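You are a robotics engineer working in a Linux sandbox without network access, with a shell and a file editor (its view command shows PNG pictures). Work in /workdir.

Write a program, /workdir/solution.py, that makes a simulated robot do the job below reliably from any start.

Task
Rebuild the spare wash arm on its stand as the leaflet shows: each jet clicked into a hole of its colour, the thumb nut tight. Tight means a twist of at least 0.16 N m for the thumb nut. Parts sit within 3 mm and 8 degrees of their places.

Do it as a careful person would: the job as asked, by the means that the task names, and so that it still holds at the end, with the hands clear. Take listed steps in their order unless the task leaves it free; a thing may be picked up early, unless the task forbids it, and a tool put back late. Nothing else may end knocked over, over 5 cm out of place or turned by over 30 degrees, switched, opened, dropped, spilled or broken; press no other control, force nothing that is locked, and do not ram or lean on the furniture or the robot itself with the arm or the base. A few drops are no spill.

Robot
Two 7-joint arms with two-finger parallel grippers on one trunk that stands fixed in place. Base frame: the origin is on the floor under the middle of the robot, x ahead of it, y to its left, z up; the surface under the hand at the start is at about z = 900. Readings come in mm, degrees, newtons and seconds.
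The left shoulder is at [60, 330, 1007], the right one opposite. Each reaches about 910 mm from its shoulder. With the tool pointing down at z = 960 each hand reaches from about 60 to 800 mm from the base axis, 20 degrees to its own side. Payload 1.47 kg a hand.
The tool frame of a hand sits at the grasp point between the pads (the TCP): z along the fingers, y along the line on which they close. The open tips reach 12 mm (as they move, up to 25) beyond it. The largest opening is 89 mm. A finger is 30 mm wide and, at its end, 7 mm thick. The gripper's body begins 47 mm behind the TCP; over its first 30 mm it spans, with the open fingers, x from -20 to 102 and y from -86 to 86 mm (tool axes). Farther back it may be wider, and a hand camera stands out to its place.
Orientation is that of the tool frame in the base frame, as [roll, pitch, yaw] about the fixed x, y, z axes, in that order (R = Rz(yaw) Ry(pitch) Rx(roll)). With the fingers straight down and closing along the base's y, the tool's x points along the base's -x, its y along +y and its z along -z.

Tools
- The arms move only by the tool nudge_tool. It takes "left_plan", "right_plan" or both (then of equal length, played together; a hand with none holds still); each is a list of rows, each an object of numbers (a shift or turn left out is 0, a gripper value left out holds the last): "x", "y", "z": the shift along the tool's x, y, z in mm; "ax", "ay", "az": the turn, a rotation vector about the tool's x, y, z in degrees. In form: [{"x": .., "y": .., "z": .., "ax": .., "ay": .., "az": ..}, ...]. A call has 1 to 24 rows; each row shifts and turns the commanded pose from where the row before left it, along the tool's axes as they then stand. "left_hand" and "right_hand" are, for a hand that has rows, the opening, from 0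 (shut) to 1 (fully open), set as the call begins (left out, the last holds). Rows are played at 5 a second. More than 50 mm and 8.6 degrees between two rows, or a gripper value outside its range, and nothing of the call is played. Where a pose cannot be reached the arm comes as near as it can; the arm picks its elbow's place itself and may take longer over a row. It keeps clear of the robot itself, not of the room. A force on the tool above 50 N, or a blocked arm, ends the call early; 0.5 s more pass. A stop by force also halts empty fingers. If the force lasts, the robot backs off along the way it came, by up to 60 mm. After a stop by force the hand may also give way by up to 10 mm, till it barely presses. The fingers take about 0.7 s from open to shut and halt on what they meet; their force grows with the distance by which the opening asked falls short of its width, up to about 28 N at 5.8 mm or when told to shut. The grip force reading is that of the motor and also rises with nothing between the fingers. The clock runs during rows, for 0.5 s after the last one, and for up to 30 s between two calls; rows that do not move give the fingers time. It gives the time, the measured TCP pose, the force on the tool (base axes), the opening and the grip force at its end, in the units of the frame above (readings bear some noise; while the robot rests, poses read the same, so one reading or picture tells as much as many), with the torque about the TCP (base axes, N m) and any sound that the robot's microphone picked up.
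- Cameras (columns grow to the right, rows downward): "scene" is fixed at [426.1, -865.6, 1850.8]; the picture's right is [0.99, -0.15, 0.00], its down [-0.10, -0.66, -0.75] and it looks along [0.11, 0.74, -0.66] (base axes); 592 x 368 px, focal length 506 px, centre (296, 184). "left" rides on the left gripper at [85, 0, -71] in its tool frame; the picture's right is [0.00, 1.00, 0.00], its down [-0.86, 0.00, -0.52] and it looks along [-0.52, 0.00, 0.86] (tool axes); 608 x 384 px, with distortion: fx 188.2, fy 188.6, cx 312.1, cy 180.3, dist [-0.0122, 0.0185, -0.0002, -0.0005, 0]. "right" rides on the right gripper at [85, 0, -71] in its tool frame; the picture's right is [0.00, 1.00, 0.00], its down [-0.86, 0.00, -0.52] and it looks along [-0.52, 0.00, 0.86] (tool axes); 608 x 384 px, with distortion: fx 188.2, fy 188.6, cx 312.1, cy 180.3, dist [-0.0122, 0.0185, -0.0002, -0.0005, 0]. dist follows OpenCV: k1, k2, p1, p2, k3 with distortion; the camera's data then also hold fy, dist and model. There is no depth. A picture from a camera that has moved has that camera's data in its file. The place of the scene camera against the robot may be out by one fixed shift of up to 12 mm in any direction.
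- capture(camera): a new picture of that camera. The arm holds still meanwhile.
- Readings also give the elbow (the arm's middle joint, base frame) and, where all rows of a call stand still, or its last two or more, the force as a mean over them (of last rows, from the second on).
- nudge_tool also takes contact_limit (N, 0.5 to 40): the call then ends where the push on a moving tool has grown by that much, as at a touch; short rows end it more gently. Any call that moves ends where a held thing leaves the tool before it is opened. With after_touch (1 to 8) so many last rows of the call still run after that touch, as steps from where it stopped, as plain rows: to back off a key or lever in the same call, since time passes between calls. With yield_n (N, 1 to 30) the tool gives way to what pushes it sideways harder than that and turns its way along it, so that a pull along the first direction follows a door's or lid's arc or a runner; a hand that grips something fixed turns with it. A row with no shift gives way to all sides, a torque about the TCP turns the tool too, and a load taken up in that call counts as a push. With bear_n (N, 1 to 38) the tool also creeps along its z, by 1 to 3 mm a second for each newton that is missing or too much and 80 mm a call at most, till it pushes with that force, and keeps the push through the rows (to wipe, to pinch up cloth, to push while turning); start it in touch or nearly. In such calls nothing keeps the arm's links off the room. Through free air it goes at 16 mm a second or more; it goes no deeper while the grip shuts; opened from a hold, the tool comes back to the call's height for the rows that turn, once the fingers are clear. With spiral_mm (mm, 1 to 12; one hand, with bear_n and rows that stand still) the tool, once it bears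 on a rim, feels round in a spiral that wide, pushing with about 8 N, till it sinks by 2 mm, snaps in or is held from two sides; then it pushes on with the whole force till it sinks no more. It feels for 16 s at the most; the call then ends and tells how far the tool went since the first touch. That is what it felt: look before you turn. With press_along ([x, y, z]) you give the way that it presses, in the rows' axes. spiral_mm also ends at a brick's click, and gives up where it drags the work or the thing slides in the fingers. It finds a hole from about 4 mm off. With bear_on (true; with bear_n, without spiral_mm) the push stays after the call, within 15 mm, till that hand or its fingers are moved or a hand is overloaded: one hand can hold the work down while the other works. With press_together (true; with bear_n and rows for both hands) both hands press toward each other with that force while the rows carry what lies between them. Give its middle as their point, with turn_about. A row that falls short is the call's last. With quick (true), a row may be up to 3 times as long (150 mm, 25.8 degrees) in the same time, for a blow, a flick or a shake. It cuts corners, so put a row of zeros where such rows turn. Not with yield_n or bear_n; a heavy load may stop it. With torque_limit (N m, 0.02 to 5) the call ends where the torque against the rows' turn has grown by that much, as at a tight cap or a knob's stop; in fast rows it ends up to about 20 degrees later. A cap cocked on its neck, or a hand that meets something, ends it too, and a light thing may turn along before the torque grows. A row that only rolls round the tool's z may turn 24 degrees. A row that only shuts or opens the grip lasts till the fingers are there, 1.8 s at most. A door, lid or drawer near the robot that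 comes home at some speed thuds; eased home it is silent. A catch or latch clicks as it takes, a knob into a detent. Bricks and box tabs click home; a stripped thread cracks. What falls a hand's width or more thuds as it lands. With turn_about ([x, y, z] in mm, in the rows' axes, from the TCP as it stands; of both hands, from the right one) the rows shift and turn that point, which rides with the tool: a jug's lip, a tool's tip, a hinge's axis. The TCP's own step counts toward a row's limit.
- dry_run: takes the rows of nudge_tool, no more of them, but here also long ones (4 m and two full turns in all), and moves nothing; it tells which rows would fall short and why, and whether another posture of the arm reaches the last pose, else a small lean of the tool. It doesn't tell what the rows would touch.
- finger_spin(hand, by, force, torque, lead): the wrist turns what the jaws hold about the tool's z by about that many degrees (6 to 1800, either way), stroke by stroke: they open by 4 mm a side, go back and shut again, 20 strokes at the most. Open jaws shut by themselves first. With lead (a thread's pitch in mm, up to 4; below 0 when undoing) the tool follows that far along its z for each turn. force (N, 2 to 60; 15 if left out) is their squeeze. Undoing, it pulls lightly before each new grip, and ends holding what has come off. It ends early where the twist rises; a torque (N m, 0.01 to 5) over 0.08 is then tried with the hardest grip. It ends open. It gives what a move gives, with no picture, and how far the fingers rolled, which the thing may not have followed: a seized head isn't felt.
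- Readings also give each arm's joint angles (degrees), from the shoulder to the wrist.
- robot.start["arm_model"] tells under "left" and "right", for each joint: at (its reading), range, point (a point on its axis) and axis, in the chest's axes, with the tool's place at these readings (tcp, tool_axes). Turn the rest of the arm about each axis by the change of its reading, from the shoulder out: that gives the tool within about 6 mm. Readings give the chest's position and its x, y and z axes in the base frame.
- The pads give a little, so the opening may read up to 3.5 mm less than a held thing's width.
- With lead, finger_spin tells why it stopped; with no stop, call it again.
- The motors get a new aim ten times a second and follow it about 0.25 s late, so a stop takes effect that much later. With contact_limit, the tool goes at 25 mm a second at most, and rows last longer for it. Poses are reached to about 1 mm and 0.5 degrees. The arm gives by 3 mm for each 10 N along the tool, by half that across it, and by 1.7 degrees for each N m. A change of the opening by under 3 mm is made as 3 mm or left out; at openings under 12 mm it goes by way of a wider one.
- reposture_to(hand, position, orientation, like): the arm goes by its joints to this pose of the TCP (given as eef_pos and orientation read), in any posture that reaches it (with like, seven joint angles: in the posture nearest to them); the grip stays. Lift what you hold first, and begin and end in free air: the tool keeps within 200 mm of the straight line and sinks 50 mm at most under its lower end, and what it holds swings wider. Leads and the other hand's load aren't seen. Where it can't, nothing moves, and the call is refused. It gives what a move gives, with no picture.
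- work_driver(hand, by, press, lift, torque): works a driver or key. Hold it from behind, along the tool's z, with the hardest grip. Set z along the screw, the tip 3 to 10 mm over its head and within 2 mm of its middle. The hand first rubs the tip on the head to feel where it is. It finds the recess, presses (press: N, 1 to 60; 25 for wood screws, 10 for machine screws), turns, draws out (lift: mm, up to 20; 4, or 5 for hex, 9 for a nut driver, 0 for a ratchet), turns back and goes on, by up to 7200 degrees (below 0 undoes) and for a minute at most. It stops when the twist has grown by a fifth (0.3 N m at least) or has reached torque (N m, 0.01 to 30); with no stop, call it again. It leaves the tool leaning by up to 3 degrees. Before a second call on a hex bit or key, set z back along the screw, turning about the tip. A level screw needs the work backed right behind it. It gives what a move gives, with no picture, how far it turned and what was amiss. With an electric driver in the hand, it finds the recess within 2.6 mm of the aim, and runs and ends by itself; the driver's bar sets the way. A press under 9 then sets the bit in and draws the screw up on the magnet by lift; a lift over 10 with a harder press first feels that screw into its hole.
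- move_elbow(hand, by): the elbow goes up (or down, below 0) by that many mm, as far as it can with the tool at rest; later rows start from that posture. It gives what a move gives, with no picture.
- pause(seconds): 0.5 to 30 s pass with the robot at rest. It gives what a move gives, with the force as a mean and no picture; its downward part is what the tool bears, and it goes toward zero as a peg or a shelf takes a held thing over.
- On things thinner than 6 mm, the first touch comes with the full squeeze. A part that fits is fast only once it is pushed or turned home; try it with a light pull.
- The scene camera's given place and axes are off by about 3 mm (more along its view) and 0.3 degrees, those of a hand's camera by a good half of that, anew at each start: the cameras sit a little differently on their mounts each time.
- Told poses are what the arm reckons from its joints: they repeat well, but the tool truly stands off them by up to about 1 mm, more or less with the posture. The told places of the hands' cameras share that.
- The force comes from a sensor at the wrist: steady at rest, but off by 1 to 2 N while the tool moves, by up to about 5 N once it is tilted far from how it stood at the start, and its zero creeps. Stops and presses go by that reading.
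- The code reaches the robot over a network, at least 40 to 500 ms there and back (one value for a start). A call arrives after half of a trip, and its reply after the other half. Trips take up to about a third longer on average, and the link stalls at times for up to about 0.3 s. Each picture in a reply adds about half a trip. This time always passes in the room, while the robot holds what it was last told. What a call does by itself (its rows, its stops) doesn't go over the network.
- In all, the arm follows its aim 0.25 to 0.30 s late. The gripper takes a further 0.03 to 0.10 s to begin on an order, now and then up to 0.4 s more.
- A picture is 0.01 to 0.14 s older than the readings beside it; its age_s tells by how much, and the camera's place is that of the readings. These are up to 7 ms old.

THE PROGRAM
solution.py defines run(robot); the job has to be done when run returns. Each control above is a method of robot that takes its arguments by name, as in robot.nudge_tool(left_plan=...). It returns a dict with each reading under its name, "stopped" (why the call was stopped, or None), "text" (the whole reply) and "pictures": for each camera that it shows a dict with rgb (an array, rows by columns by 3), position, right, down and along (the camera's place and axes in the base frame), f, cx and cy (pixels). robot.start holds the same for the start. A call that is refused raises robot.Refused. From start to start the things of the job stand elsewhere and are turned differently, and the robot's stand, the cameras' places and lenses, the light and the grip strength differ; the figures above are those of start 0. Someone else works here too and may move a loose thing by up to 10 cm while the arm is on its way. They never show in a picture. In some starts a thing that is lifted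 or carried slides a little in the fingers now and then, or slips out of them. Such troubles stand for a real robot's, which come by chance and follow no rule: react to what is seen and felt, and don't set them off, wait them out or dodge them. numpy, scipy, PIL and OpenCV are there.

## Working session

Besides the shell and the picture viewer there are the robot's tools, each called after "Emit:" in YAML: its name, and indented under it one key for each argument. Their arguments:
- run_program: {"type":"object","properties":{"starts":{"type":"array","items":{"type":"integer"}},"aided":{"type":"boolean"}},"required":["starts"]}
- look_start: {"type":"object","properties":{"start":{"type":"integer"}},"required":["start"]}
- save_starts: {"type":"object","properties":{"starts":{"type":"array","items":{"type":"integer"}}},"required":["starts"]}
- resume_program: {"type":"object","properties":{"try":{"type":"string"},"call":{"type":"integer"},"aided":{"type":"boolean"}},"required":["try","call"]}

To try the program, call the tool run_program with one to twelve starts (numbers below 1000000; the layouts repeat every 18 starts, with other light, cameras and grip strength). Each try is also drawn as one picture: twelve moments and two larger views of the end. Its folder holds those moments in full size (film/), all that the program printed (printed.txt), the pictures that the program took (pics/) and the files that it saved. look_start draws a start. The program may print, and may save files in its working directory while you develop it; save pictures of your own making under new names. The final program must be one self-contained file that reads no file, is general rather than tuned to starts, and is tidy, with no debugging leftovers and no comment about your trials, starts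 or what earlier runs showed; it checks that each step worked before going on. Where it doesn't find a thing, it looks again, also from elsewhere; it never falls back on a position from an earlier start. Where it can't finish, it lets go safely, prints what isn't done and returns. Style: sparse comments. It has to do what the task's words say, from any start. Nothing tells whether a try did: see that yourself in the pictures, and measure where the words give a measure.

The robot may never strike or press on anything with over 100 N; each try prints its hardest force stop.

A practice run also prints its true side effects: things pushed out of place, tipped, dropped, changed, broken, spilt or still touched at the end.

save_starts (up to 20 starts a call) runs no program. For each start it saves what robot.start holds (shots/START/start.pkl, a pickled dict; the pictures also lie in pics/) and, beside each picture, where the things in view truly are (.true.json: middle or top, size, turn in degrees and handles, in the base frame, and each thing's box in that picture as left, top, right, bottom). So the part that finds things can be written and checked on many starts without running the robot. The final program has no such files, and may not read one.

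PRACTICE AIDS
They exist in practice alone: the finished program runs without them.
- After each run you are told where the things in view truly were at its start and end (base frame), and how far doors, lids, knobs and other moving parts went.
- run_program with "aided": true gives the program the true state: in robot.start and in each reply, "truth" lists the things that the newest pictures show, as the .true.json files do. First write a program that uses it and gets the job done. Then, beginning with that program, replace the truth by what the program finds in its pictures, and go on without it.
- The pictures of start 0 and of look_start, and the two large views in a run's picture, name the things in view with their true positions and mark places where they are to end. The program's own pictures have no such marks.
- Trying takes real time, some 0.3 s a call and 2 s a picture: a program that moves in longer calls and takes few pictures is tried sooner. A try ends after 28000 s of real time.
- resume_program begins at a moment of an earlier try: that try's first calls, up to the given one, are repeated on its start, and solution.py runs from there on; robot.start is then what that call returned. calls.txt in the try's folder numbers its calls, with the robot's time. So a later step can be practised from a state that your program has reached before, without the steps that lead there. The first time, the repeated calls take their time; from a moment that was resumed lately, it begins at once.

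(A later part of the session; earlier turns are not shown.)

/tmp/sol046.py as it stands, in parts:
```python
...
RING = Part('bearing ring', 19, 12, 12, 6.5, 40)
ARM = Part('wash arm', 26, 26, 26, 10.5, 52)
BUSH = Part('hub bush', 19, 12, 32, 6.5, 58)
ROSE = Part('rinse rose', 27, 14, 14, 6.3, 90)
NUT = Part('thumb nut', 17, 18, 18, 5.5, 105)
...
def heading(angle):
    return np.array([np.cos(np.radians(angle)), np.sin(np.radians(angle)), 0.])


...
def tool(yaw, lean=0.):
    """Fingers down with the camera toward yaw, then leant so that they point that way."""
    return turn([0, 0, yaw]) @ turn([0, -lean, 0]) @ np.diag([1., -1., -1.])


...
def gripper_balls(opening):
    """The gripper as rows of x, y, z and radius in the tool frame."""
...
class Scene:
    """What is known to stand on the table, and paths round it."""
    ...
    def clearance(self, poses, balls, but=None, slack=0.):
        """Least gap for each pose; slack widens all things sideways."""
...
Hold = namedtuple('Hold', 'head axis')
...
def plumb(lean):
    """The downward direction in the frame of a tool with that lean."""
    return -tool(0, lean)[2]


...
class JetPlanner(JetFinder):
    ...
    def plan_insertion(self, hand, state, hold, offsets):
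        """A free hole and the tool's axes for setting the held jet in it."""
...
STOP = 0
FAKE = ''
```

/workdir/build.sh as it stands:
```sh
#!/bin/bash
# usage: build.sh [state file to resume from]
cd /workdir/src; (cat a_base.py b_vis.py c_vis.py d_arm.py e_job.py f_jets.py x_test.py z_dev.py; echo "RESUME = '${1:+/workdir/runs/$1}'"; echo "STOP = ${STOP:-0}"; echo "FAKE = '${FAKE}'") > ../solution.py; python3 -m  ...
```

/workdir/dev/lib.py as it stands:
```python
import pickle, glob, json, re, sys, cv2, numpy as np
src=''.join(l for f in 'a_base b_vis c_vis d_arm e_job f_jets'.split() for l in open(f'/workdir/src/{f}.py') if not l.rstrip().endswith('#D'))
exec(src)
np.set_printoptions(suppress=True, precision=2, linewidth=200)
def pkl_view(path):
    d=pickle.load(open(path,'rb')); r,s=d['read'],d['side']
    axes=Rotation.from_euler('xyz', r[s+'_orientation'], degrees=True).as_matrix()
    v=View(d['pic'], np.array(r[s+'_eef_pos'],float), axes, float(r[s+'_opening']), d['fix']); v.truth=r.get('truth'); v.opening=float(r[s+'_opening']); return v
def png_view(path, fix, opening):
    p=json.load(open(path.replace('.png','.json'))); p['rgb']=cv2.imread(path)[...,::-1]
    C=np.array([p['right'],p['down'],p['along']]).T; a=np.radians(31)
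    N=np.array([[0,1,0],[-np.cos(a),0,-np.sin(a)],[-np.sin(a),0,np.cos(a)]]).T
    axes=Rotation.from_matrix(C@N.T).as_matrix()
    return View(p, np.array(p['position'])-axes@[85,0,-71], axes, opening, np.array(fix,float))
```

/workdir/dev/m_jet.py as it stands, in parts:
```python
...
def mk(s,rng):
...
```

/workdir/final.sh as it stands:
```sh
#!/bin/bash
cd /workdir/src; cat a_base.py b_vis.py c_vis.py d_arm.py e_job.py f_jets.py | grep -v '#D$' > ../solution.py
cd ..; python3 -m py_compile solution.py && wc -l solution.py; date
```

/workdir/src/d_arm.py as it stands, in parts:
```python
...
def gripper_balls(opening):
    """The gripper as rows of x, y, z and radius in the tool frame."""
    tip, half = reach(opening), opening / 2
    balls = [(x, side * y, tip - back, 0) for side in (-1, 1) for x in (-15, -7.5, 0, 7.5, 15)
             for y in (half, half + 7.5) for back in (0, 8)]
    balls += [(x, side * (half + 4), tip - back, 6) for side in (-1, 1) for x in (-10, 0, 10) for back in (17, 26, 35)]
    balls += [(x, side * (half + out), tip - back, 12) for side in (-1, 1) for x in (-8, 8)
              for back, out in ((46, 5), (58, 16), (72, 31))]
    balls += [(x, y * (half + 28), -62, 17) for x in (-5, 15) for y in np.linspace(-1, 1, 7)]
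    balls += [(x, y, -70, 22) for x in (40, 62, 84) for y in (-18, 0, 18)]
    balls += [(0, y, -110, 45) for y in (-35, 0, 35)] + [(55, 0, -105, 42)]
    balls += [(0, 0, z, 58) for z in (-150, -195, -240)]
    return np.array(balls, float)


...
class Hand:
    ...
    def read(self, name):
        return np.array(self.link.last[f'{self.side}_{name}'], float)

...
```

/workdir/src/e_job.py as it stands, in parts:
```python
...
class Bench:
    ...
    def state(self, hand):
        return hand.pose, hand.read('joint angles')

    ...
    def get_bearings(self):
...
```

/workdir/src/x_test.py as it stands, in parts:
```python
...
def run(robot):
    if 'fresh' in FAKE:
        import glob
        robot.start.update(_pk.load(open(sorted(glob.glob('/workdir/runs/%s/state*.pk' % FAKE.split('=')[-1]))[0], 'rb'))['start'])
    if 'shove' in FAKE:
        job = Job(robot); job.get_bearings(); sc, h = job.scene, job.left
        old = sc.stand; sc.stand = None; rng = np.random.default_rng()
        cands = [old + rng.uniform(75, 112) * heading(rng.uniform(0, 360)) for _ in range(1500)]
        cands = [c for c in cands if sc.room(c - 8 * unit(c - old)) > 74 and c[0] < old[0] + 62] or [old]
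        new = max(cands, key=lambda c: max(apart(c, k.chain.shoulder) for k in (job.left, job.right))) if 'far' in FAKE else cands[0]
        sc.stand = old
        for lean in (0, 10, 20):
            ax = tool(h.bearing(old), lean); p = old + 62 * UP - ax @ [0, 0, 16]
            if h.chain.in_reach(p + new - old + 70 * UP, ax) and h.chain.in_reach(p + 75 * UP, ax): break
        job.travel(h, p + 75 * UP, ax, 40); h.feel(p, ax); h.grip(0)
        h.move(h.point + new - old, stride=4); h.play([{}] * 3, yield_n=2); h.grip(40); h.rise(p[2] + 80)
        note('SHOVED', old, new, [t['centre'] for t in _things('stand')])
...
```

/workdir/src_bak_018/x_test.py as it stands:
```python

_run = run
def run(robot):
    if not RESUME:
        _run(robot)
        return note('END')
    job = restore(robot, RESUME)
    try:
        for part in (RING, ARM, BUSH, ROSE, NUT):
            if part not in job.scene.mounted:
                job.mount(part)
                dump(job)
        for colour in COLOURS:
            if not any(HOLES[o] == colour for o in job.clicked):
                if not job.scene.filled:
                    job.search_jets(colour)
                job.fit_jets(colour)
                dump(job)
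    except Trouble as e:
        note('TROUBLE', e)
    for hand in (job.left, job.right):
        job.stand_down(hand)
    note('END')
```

```bash
cd /workdir && sed -n 1,25p dev/m_jet.py; cat > dev/m_kn.py <<'E'
__name__='x'
exec(open('/workdir/dev/m_jet.py').read())
note=lambda *a: None
rng=np.random.default_rng(1)
for s in range(0,18,2):
    job=mk(s,rng); sc=job.scene; sc.first_stand=sc.stand; h=job.right; out=[]
    for lean,head in ((30,[-10,0,21]),(60,[-8,0,20]),(80,[-5,0,20.2])):
        hold=Hold(np.array(head,float),plumb(lean)); row=[]
        for off in (-95,-55,55,95,-135,135):
            p=job.plan_insertion(h,job.state(h),hold,[off]); row.append('  --' if not p else '%4d'%round(p[1]-sc.bar.angle+90))
        out.append(''.join(row))
    print('%2d %3d'%(s,sc.bar.angle),' |'.join(out))
E
python3 dev/m_kn.py; python3 - <<'E'
p='/workdir/src/d_arm.py'; s=open(p).read()
s=s.replace("""    balls += [(x, y * (half + 28), -62, 17)""","""    balls += [(0, side * y, tip - back, 9) for side in (-1, 1) for back, y in ((64, half + 30), (73, 49 + .7 * half))]
    balls += [(x, y * (half + 28), -62, 17)""")
open(p,'w').write(s)
E
echo; python3 dev/m_kn.py
```

```text
exec(open('/workdir/dev/mock.py').read())
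import json
def layout(s):
    T={}
    for f in glob.glob(f'/workdir/shots/{s}/**/*.true.json',recursive=True):
        d=json.load(open(f)); d=d['things'] if isinstance(d,dict) and 'things' in d else d
        for t in d: T[t['name'] if t['name']!='spray jet' else tuple(t['centre'])]=t
    return T
def mk(s,rng):
    T=layout(s); job=Job(Fake()); sc=job.scene
    sc.stand=at(T['spindle stand']['centre'],900); sc.mounted=[RING,ARM,BUSH,ROSE,NUT]
    R=[t for k,t in T.items() if isinstance(k,tuple) and t['tilt']<5]
    if 'jet tray' in T: sc.block=Box(T['jet tray']['centre'],T['jet tray']['yaw']+90,BLOCK_HALF)
    else:
        P=np.array([t['centre'] for t in R]); c=(P.max(0)+P.min(0))/2; sc.block=Box(c,R[0]['yaw']+90,BLOCK_HALF)
    for k,t in T.items():
        if isinstance(k,tuple):
            az=rng.uniform(0,360)
            if t['centre'][2]>914.5 and 80<t['tilt']<100: az=rng.choice([0,180])+sc.block.angle+(90 if abs((np.array(k[:2])-sc.block.centre)@sc.block.axes[0])>80 or s==7 else 0)
            if t['tilt']==51: az=sc.block.angle+rng.choice([0,180])
            a=heading(az)*np.sin(np.radians(t['tilt']))-UP*np.cos(np.radians(t['tilt']))
            h=np.array(k)-6*a
            if t['tilt']<5: h[2]=926.5
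            if t['tilt']==180: h[2]=906.5
            sc.jets.append(Jet('blue',h,a,t['tilt']<5))
Traceback (most recent call last):
  File "/workdir/dev/m_kn.py", line 6, in <module>
    job=mk(s,rng); sc=job.scene; sc.first_stand=sc.stand; h=job.right; out=[]
  File "<string>", line 26, in mk
  File "<string>", line 1295, in roomy_angle
  File "<string>", line 1291, in worth
  File "<string>", line 891, in beyond
TypeError: 'NoneType' object is not subscriptable
Traceback (most recent call last):
  File "/workdir/dev/m_kn.py", line 6, in <module>
    job=mk(s,rng); sc=job.scene; sc.first_stand=sc.stand; h=job.right; out=[]
  File "<string>", line 26, in mk
  File "<string>", line 1296, in roomy_angle
  File "<string>", line 1292, in worth
  File "<string>", line 892, in beyond
TypeError: 'NoneType' object is not subscriptable
```

```bash
cd /workdir && sed -i "s/sc.stand=at(T\['spindle stand'\]/sc.first_stand=sc.stand=at(T['spindle stand']/" dev/m_jet.py dev/mock.py && sed -i "s/^rng=np.random.default_rng(1)/rng=np.random.default_rng(1)\nif 'old' in sys.argv:\n    _g=gripper_balls; gripper_balls=lambda o: _g(o)[_g(o)[:,3]!=9]/" dev/m_kn.py && python3 dev/m_kn.py old; echo; python3 dev/m_kn.py
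```

```text
 0 114    0   0   0   0   0   0 |  30  60 -15  30  30   0 |  60  --  --  --  60  --
 2 120    0   0   0   0   0   0 |  30  60   0  30 -15  30 |  60  --  --  --  60  --
 4  96    0   0   0   0   0   0 |  15  60  -- -45  15 -30 |  --  --  --  --  --  --
 6 120    0   0   0   0   0   0 |  30  60 -60  30  30  15 |  45  45  --  --  45  --
 8 120    0   0   0   0   0   0 |  30   0 -75  30  15  15 |  60  --  --  --  60  --
10 114    0   0   0   0   0   0 |  30  60 -15  30   0 -15 |  60  --  --  --  45  --
12 120    0   0   0   0   0   0 |  30   0 -60  --  30  45 |  60  --  --  --  60  --
14 120    0   0   0   0   0   0 |  30  60 -75  30  15  15 |  60  --  --  --  60  --
16 120    0   0   0   0   0   0 |  30   0 -60 -60  30  15 |  60  --  --  --  60  --

 0 114    0   0   0   0   0   0 |  30  60 -15 -15  30   0 |  60  --  --  --  60  --
 2 120    0   0   0   0   0   0 |  30  60   0 -75 -15  30 |  60  --  --  --  60  --
 4  96    0   0   0   0   0   0 |  15  60  -- -45  15 -30 |  --  --  --  --  --  --
 6 120    0   0   0   0   0   0 |  30  60 -60 -45  30  15 |  45  45  --  --  45  --
 8 120    0   0   0   0   0   0 |  30   0 -75  --  15  15 |  60  --  --  --  60  --
10 114    0   0   0   0   0   0 |  30  60 -15 -15   0 -15 |  60  --  --  --  45  --
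12 120    0   0   0   0   0   0 |  30   0 -60  --  30  45 |  60  --  --  --  60  --
14 120    0   0   0   0   0   0 |  30  60 -75  --  15  15 |  60  --  --  --  60  --
16 120    0   0   0   0   0   0 |  30   0 -60 -60  30  15 |  60  --  --  --  60  --
```

```bash
cd /workdir && cat > solution.py <<'E'
def run(robot):
    s = robot.start
    print(s['stopped'], s['t'], s['right_eef_pos'], s['right_contact_force'])
E
```

```text
(no output)
```

Emit:
resume_program:
  try: "046_start262"
  call: 340

```text
start 262: the program ran to its end; ended at 599 s after 0 calls; force stops 1, the hardest at 62 N; side effects: wa arm is still touched; wa jet1 is still touched; picture: runs/053_start262/film.png
truly, at the start (base frame, mm): spindle stand middle [640.0, 80.0, 959.0], turned -90.0 degrees; bearing ring middle [624.0, 258.0, 906.0], turned 101.0 degrees; spare wash arm middle [478.0, 92.0, 913.0], turned -85.0 degrees; hub bush middle [659.0, 357.0, 920.0], turned -89.0 degrees; rinse rose middle [658.0, 435.0, 911.0], turned -89.0 degrees; thumb nut middle [568.0, 435.0, 913.0], turned -89.0 degrees; spray jet middle [619.0, -255.0, 920.0], turned -87.0 degrees; spray jet middle [627.0, -135.0, 909.0], turned 12.0 degrees; spray jet middle [574.0, -144.0, 909.0], turned 128.0 degrees; spray jet middle [663.0, -253.0, 920.0], turned -87.0 degrees; spray jet middle [706.0, -195.0, 920.0], turned -87.0 degrees; spray jet middle [574.0, -257.0, 920.0], turned -87.0 degrees; spray jet middle [708.0, -251.0, 920.0], turned -87.0 degrees; spray jet middle [519.0, -156.0, 909.0], turned -165.0 degrees; label drawer middle [351.0, 0.0, 771.0], slid to 0.0 (shut 0.0, open 240.0); hub parts tray middle [613.0, 396.0, 911.0], turned -89.0 degrees
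truly, at the end (base frame, mm): spindle stand middle [640.0, 80.0, 959.0], turned -90.0 degrees; bearing ring middle [641.0, 81.0, 946.0], turned 84.0 degrees; spare wash arm middle [641.0, 81.0, 965.0], turned -68.0 degrees; rinse rose middle [641.0, 82.0, 997.0], turned 157.0 degrees; thumb nut middle [640.0, 81.0, 1014.0], turned -122.0 degrees; spray jet middle [619.0, -255.0, 920.0], turned -87.0 degrees; spray jet middle [677.0, -8.0, 977.0], turned 155.0 degrees; spray jet middle [574.0, -144.0, 909.0], turned 128.0 degrees; spray jet middle [663.0, -253.0, 920.0], turned -87.0 degrees; spray jet middle [706.0, -195.0, 920.0], turned -87.0 degrees; spray jet middle [574.0, -257.0, 920.0], turned -87.0 degrees; spray jet middle [708.0, -251.0, 920.0], turned -87.0 degrees; spray jet middle [519.0, -156.0, 909.0], turned -165.0 degrees; jet tray middle [640.0, -226.0, 910.0], turned -87.0 degrees; wash arm leaflet middle [896.0, 260.0, 1033.0], turned -106.0 degrees; hub parts tray middle [613.0, 396.0, 911.0], turned -89.0 degrees
truly, parts that move: label drawer slides from 0 (shut) to 240 (open) mm: 0 at the start, 0 to 0 on the way, 0 at the end; scoop drawer slides from 0 (shut) to 240 (open) mm: 0 at the start, 0 to 0 on the way, 0 at the end
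stopped in row 6 (right hand): the force on the tool passed its limit at 62 N (the readings are from after the stop); the commanded pose is now the measured one 598.5 [657.8, -4.0, 993.0] [0.2, 0.6, 0.0]
```

```bash
cd /workdir && ./final.sh && python3 dev/lint.py
```

```text
2123 solution.py
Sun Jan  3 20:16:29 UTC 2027
attrs never read set()
```

```bash
cd /workdir && cp solution.py final_v5.py && cat > dev/chk.py <<'E'
exec(open('/workdir/dev/lib.py').read())
sc=Scene(900.); sc.stand=np.array([641,81,900.]); sc.mounted=[RING,BUSH,ROSE,NUT]
print('gap at the pose that touched:',sc.clearance([(np.array([657.8,-5,998.6]),tool(-8.2,80))],gripper_balls(17.6)))
E
python3 dev/chk.py; python3 - <<'E'
p='/workdir/src/x_test.py'; s=open(p).read()
s=s.replace("""        try:
            job.get_bearings()
            for part in (RING, ARM, BUSH, ROSE, NUT)[:STOP]:
""","""        if 'offset' in FAKE:
            real_see, blind = job.see_part, [ARM, ARM, ROSE, ROSE]
            job.see_part = lambda part: blind.remove(part) if part in blind else real_see(part)
        try:
            job.get_bearings()
            for part in (RING, ARM, BUSH, ROSE, NUT)[:STOP]:
                if 'offset' in FAKE and part in job.scene.parts:
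                    job.scene.parts[part] = job.scene.parts[part] + np.random.uniform(10, 22) * heading(np.random.uniform(0, 360))
""")
open(p,'w').write(s)
E
STOP=5 FAKE=offset ./build.sh
```

```text
gap at the pose that touched: [-2.23]
2304 ../solution.py
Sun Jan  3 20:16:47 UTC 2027
```

Emit:
run_program:
  starts: [261,153,266]
  aided: true

```text
start 261: the program ran to its end; ended at 640 s after 379 calls; force stops 0; side effects: none; picture: runs/054_start261/film.png
truly, at the start (base frame, mm): spindle stand middle [647.0, 41.0, 959.0], turned -90.0 degrees; bearing ring middle [618.0, 190.0, 906.0], turned -152.0 degrees; spare wash arm middle [526.0, 168.0, 913.0], turned -90.0 degrees; hub bush middle [744.0, 295.0, 920.0], turned -95.0 degrees; rinse rose middle [751.0, 373.0, 911.0], turned -95.0 degrees; thumb nut middle [661.0, 382.0, 913.0], turned -95.0 degrees; spray jet middle [658.0, -298.0, 921.0], turned -90.0 degrees; spray jet middle [703.0, -242.0, 921.0], turned -90.0 degrees; spray jet middle [586.0, -187.0, 909.0], turned -62.0 degrees; spray jet middle [703.0, -298.0, 921.0], turned -90.0 degrees; spray jet middle [748.0, -242.0, 921.0], turned -90.0 degrees; spray jet middle [613.0, -298.0, 921.0], turned -90.0 degrees; spray jet middle [748.0, -298.0, 921.0], turned -90.0 degrees; spray jet middle [643.0, -188.0, 909.0], turned -32.0 degrees
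truly, at the end (base frame, mm): spindle stand middle [641.0, -37.0, 959.0], turned -90.0 degrees; spare wash arm middle [641.0, -36.0, 965.0], turned -59.0 degrees; rinse rose middle [641.0, -36.0, 997.0], turned -146.0 degrees; thumb nut middle [641.0, -36.0, 1014.0], turned -171.0 degrees; spray jet middle [658.0, -298.0, 921.0], turned -90.0 degrees; spray jet middle [703.0, -242.0, 921.0], turned -90.0 degrees; spray jet middle [586.0, -187.0, 909.0], turned -62.0 degrees; spray jet middle [703.0, -298.0, 921.0], turned -90.0 degrees; spray jet middle [748.0, -242.0, 921.0], turned -90.0 degrees; spray jet middle [613.0, -298.0, 921.0], turned -90.0 degrees; spray jet middle [748.0, -298.0, 921.0], turned -90.0 degrees; spray jet middle [643.0, -188.0, 909.0], turned -32.0 degrees
truly, parts that move: label drawer slides from 0 (shut) to 240 (open) mm: 0 at the start, 0 to 0 on the way, 0 at the end
#56 t99 REPLAN bearing ring [ -7.2 -14.5  0. ]
#105 t161 AGAIN wash arm
#112 t175 AGAIN wash arm
#166 t254 REPLAN hub bush [ -2.2 -11.8  0. ]
#209 t315 AGAIN rinse rose
#216 t327 AGAIN rinse rose
#264 t396 REPLAN thumb nut [-13.8 11.3  0. ]
#379 t640 END

start 153: the program ran to its end; ended at 600 s after 355 calls; force stops 0; side effects: none; picture: runs/054_start153/film.png
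truly, at the start (base frame, mm): spindle stand middle [647.0, 41.0, 959.0], turned -90.0 degrees; bearing ring middle [618.0, 190.0, 906.0], turned -152.0 degrees; spare wash arm middle [526.0, 168.0, 913.0], turned -90.0 degrees; hub bush middle [744.0, 295.0, 920.0], turned -95.0 degrees; rinse rose middle [751.0, 373.0, 911.0], turned -95.0 degrees; thumb nut middle [661.0, 382.0, 913.0], turned -95.0 degrees; spray jet middle [658.0, -298.0, 921.0], turned -90.0 degrees; spray jet middle [703.0, -242.0, 921.0], turned -90.0 degrees; spray jet middle [586.0, -187.0, 909.0], turned -62.0 degrees; spray jet middle [703.0, -298.0, 921.0], turned -90.0 degrees; spray jet middle [748.0, -242.0, 921.0], turned -90.0 degrees; spray jet middle [613.0, -298.0, 921.0], turned -90.0 degrees; spray jet middle [748.0, -298.0, 921.0], turned -90.0 degrees; spray jet middle [643.0, -188.0, 909.0], turned -32.0 degrees
truly, at the end (base frame, mm): spindle stand middle [647.0, 41.0, 959.0], turned -90.0 degrees; spare wash arm middle [647.0, 41.0, 965.0], turned -66.0 degrees; rinse rose middle [647.0, 41.0, 997.0], turned -169.0 degrees; thumb nut middle [647.0, 41.0, 1014.0], turned -120.0 degrees; spray jet middle [658.0, -298.0, 921.0], turned -90.0 degrees; spray jet middle [703.0, -242.0, 921.0], turned -90.0 degrees; spray jet middle [586.0, -187.0, 909.0], turned -62.0 degrees; spray jet middle [703.0, -298.0, 921.0], turned -90.0 degrees; spray jet middle [748.0, -242.0, 921.0], turned -90.0 degrees; spray jet middle [613.0, -298.0, 921.0], turned -90.0 degrees; spray jet middle [748.0, -298.0, 921.0], turned -90.0 degrees; spray jet middle [643.0, -188.0, 909.0], turned -32.0 degrees
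truly, parts that move: label drawer slides from 0 (shut) to 240 (open) mm: 0 at the start, 0 to 0 on the way, 0 at the end
#48 t91 REPLAN bearing ring [-9.7 -3.4 0. ]
#90 t137 AGAIN wash arm
#97 t149 AGAIN wash arm
#158 t232 REPLAN hub bush [-4.8 15.4 0. ]
#195 t283 AGAIN rinse rose
#204 t297 AGAIN rinse rose
#251 t361 REPLAN thumb nut [ 3.2 -17.9  0. ]
#355 t600 END

start 266: the program ran to its end; ended at 619 s after 336 calls; force stops 0; side effects: none; picture: runs/054_start266/film.png
truly, at the start (base frame, mm): spindle stand middle [592.0, 21.0, 959.0], turned -81.0 degrees; bearing ring middle [538.0, 300.0, 910.0], turned -95.0 degrees; spare wash arm middle [428.0, 75.0, 913.0], turned -93.0 degrees; hub bush middle [628.0, 292.0, 920.0], turned -95.0 degrees; rinse rose middle [634.0, 370.0, 911.0], turned -95.0 degrees; thumb nut middle [545.0, 379.0, 913.0], turned -95.0 degrees; spray jet middle [558.0, -298.0, 920.0], turned -90.0 degrees; spray jet middle [617.0, -151.0, 909.0], turned -59.0 degrees; spray jet middle [468.0, -219.0, 909.0], turned -32.0 degrees; spray jet middle [603.0, -298.0, 920.0], turned -90.0 degrees; spray jet middle [648.0, -242.0, 920.0], turned -90.0 degrees; spray jet middle [513.0, -298.0, 920.0], turned -90.0 degrees; spray jet middle [648.0, -298.0, 920.0], turned -90.0 degrees; spray jet middle [522.0, -183.0, 909.0], turned -166.0 degrees; jet tray middle [580.0, -270.0, 910.0], turned -90.0 degrees; hub parts tray middle [586.0, 336.0, 911.0], turned -95.0 degrees
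truly, at the end (base frame, mm): spindle stand middle [593.0, 20.0, 959.0], turned -81.0 degrees; spare wash arm middle [593.0, 21.0, 965.0], turned -60.0 degrees; rinse rose middle [593.0, 21.0, 997.0], turned -159.0 degrees; thumb nut middle [592.0, 21.0, 1014.0], turned -125.0 degrees; spray jet middle [558.0, -298.0, 920.0], turned -90.0 degrees; spray jet middle [617.0, -151.0, 909.0], turned -59.0 degrees; spray jet middle [468.0, -219.0, 909.0], turned -32.0 degrees; spray jet middle [603.0, -298.0, 920.0], turned -90.0 degrees; spray jet middle [648.0, -242.0, 920.0], turned -90.0 degrees; spray jet middle [513.0, -298.0, 920.0], turned -90.0 degrees; spray jet middle [648.0, -298.0, 920.0], turned -90.0 degrees; spray jet middle [522.0, -183.0, 909.0], turned -166.0 degrees; hub parts tray middle [586.0, 336.0, 911.0], turned -95.0 degrees; jet tray middle [580.0, -270.0, 910.0], turned -90.0 degrees
#49 t103 REPLAN bearing ring [-10.6 -7.9  0. ]
#83 t157 AGAIN wash arm
#90 t172 AGAIN wash arm
#151 t275 REPLAN hub bush [-1.5 8.6 0. ]
#217 t379 AGAIN rinse rose
#224 t393 AGAIN rinse rose
#269 t471 REPLAN thumb nut [-2.9 9.9 0. ]
#336 t619 END
```

```bash
cd /workdir && ./final.sh
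```

```text
2123 solution.py
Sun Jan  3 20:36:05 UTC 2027
```

```bash
cd /workdir && awk -F'[# ]' '$2>=255' runs/054_start261/log.txt | cut -c1-200; awk -F'[# ]' '$2>=335' runs/054_start153/log.txt | cut -c1-200; grep -E "stays|err spindle" runs/054_start261/log.txt
```

```text
#258 t385 lowered rinse rose True 90.3 [-0.3 0.4 0.6]
#260 t388 plan thumb nut 48.77 30.0 -47.23
#264 t396 REPLAN thumb nut [-13.8 11.3  0. ]
#264 t396 plan thumb nut 34.93 30.0 -47.23
#267 t400    err thumb nut [0.9 0.1]
#277 t415 stays 0.59
#277 t415 in hand thumb nut [-0.5 -0.4 0. ]
#277 t415    err thumb nut [-0.3 -1.1] dz 0.1 tilt 0
#283 t421 lowered thumb nut True 113.89 [ 0.3 -0.4 0.5]
#284 t423 stroke 56 56 None [ 0. -0.1 0. ] [ 1.2 -2.4 -0.4]
#291 t438 stroke 144 200 None [ 0.1 -0. -0.1] [-0.8 0.3 0.5]
#295 t449 stroke 144 344 None [ 0. -0.1 0.1] [ 1.3 -1.4 1.8]
#299 t461 stroke 144 488 None [0.1 0. 0. ] [-2.1 3.1 1. ]
#304 t474 stroke 144 632 None [ 0. -0. 0.] [-2.2 1.5 0.6]
#309 t487 stroke 144 776 None [ 0. -0.1 0.1] [-0.8 0.1 2.8]
#315 t500 stroke 144 920 None [ 0.1 -0.1 0. ] [-1.3 1.3 0.3]
#321 t514 stroke 144 1064 None [0. 0. 0.] [-3.  0.9 2.5]
#327 t527 stroke 144 1208 None [0.2 0.1 0. ] [-5.3 3.3 0.8]
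#332 t540 stroke 144 1352 None [0. 0. 0.] [-4.  1.6 1.6]
#337 t553 stroke 144 1496 None [-0. -0. 0.] [-1.3 0.5 2.3]
#342 t566 stroke 144 1640 None [ 0.1 -0.  0.1] [-3.4 3.8 1.6]
#348 t580 stroke 144 1784 None [ 0.1 -0.1 0. ] [-0.5 0.8 0.4]
#356 t596 stroke 144 1928 None [0.1 0. 0.1] [-3.2 3.6 1.9]
#364 t612 stroke 144 2072 None [ 0. -0.1 0. ] [-0.9 0.3 2.7]
#370 t625 stroke 75.9 2147.9 stopped in row 11 (left hand): the torque grew by the amount asked; the commanded pose is now the measured one [-0. -0. -0.2] [1. 1.2 0.3]
#375 t632 twist 0.28
#379 t640 END
#338 t571 stroke 168 2064 None [ 0. -0. 0.] [-2.  0.1 0.2]
#343 t582 stroke 79.52 2143.52 stopped in row 12 (left hand): the torque grew by the amount asked; the commanded pose is now the measured one [-0.  0.1 -0.2] [0.5 0.8 0.2]
#348 t589 twist 0.19
#349 t590 twist 0.25
#350 t592 twist 0.21
#351 t593 twist 0.31
#355 t600 END
#44 t85 stays 0.01
#53 t96 stays 0.73
#67 t113 stays 0.47
#147 t224 stays 0.64
#178 t270 stays 0.55
#253 t379 stays 0.47
#277 t415 stays 0.59
```

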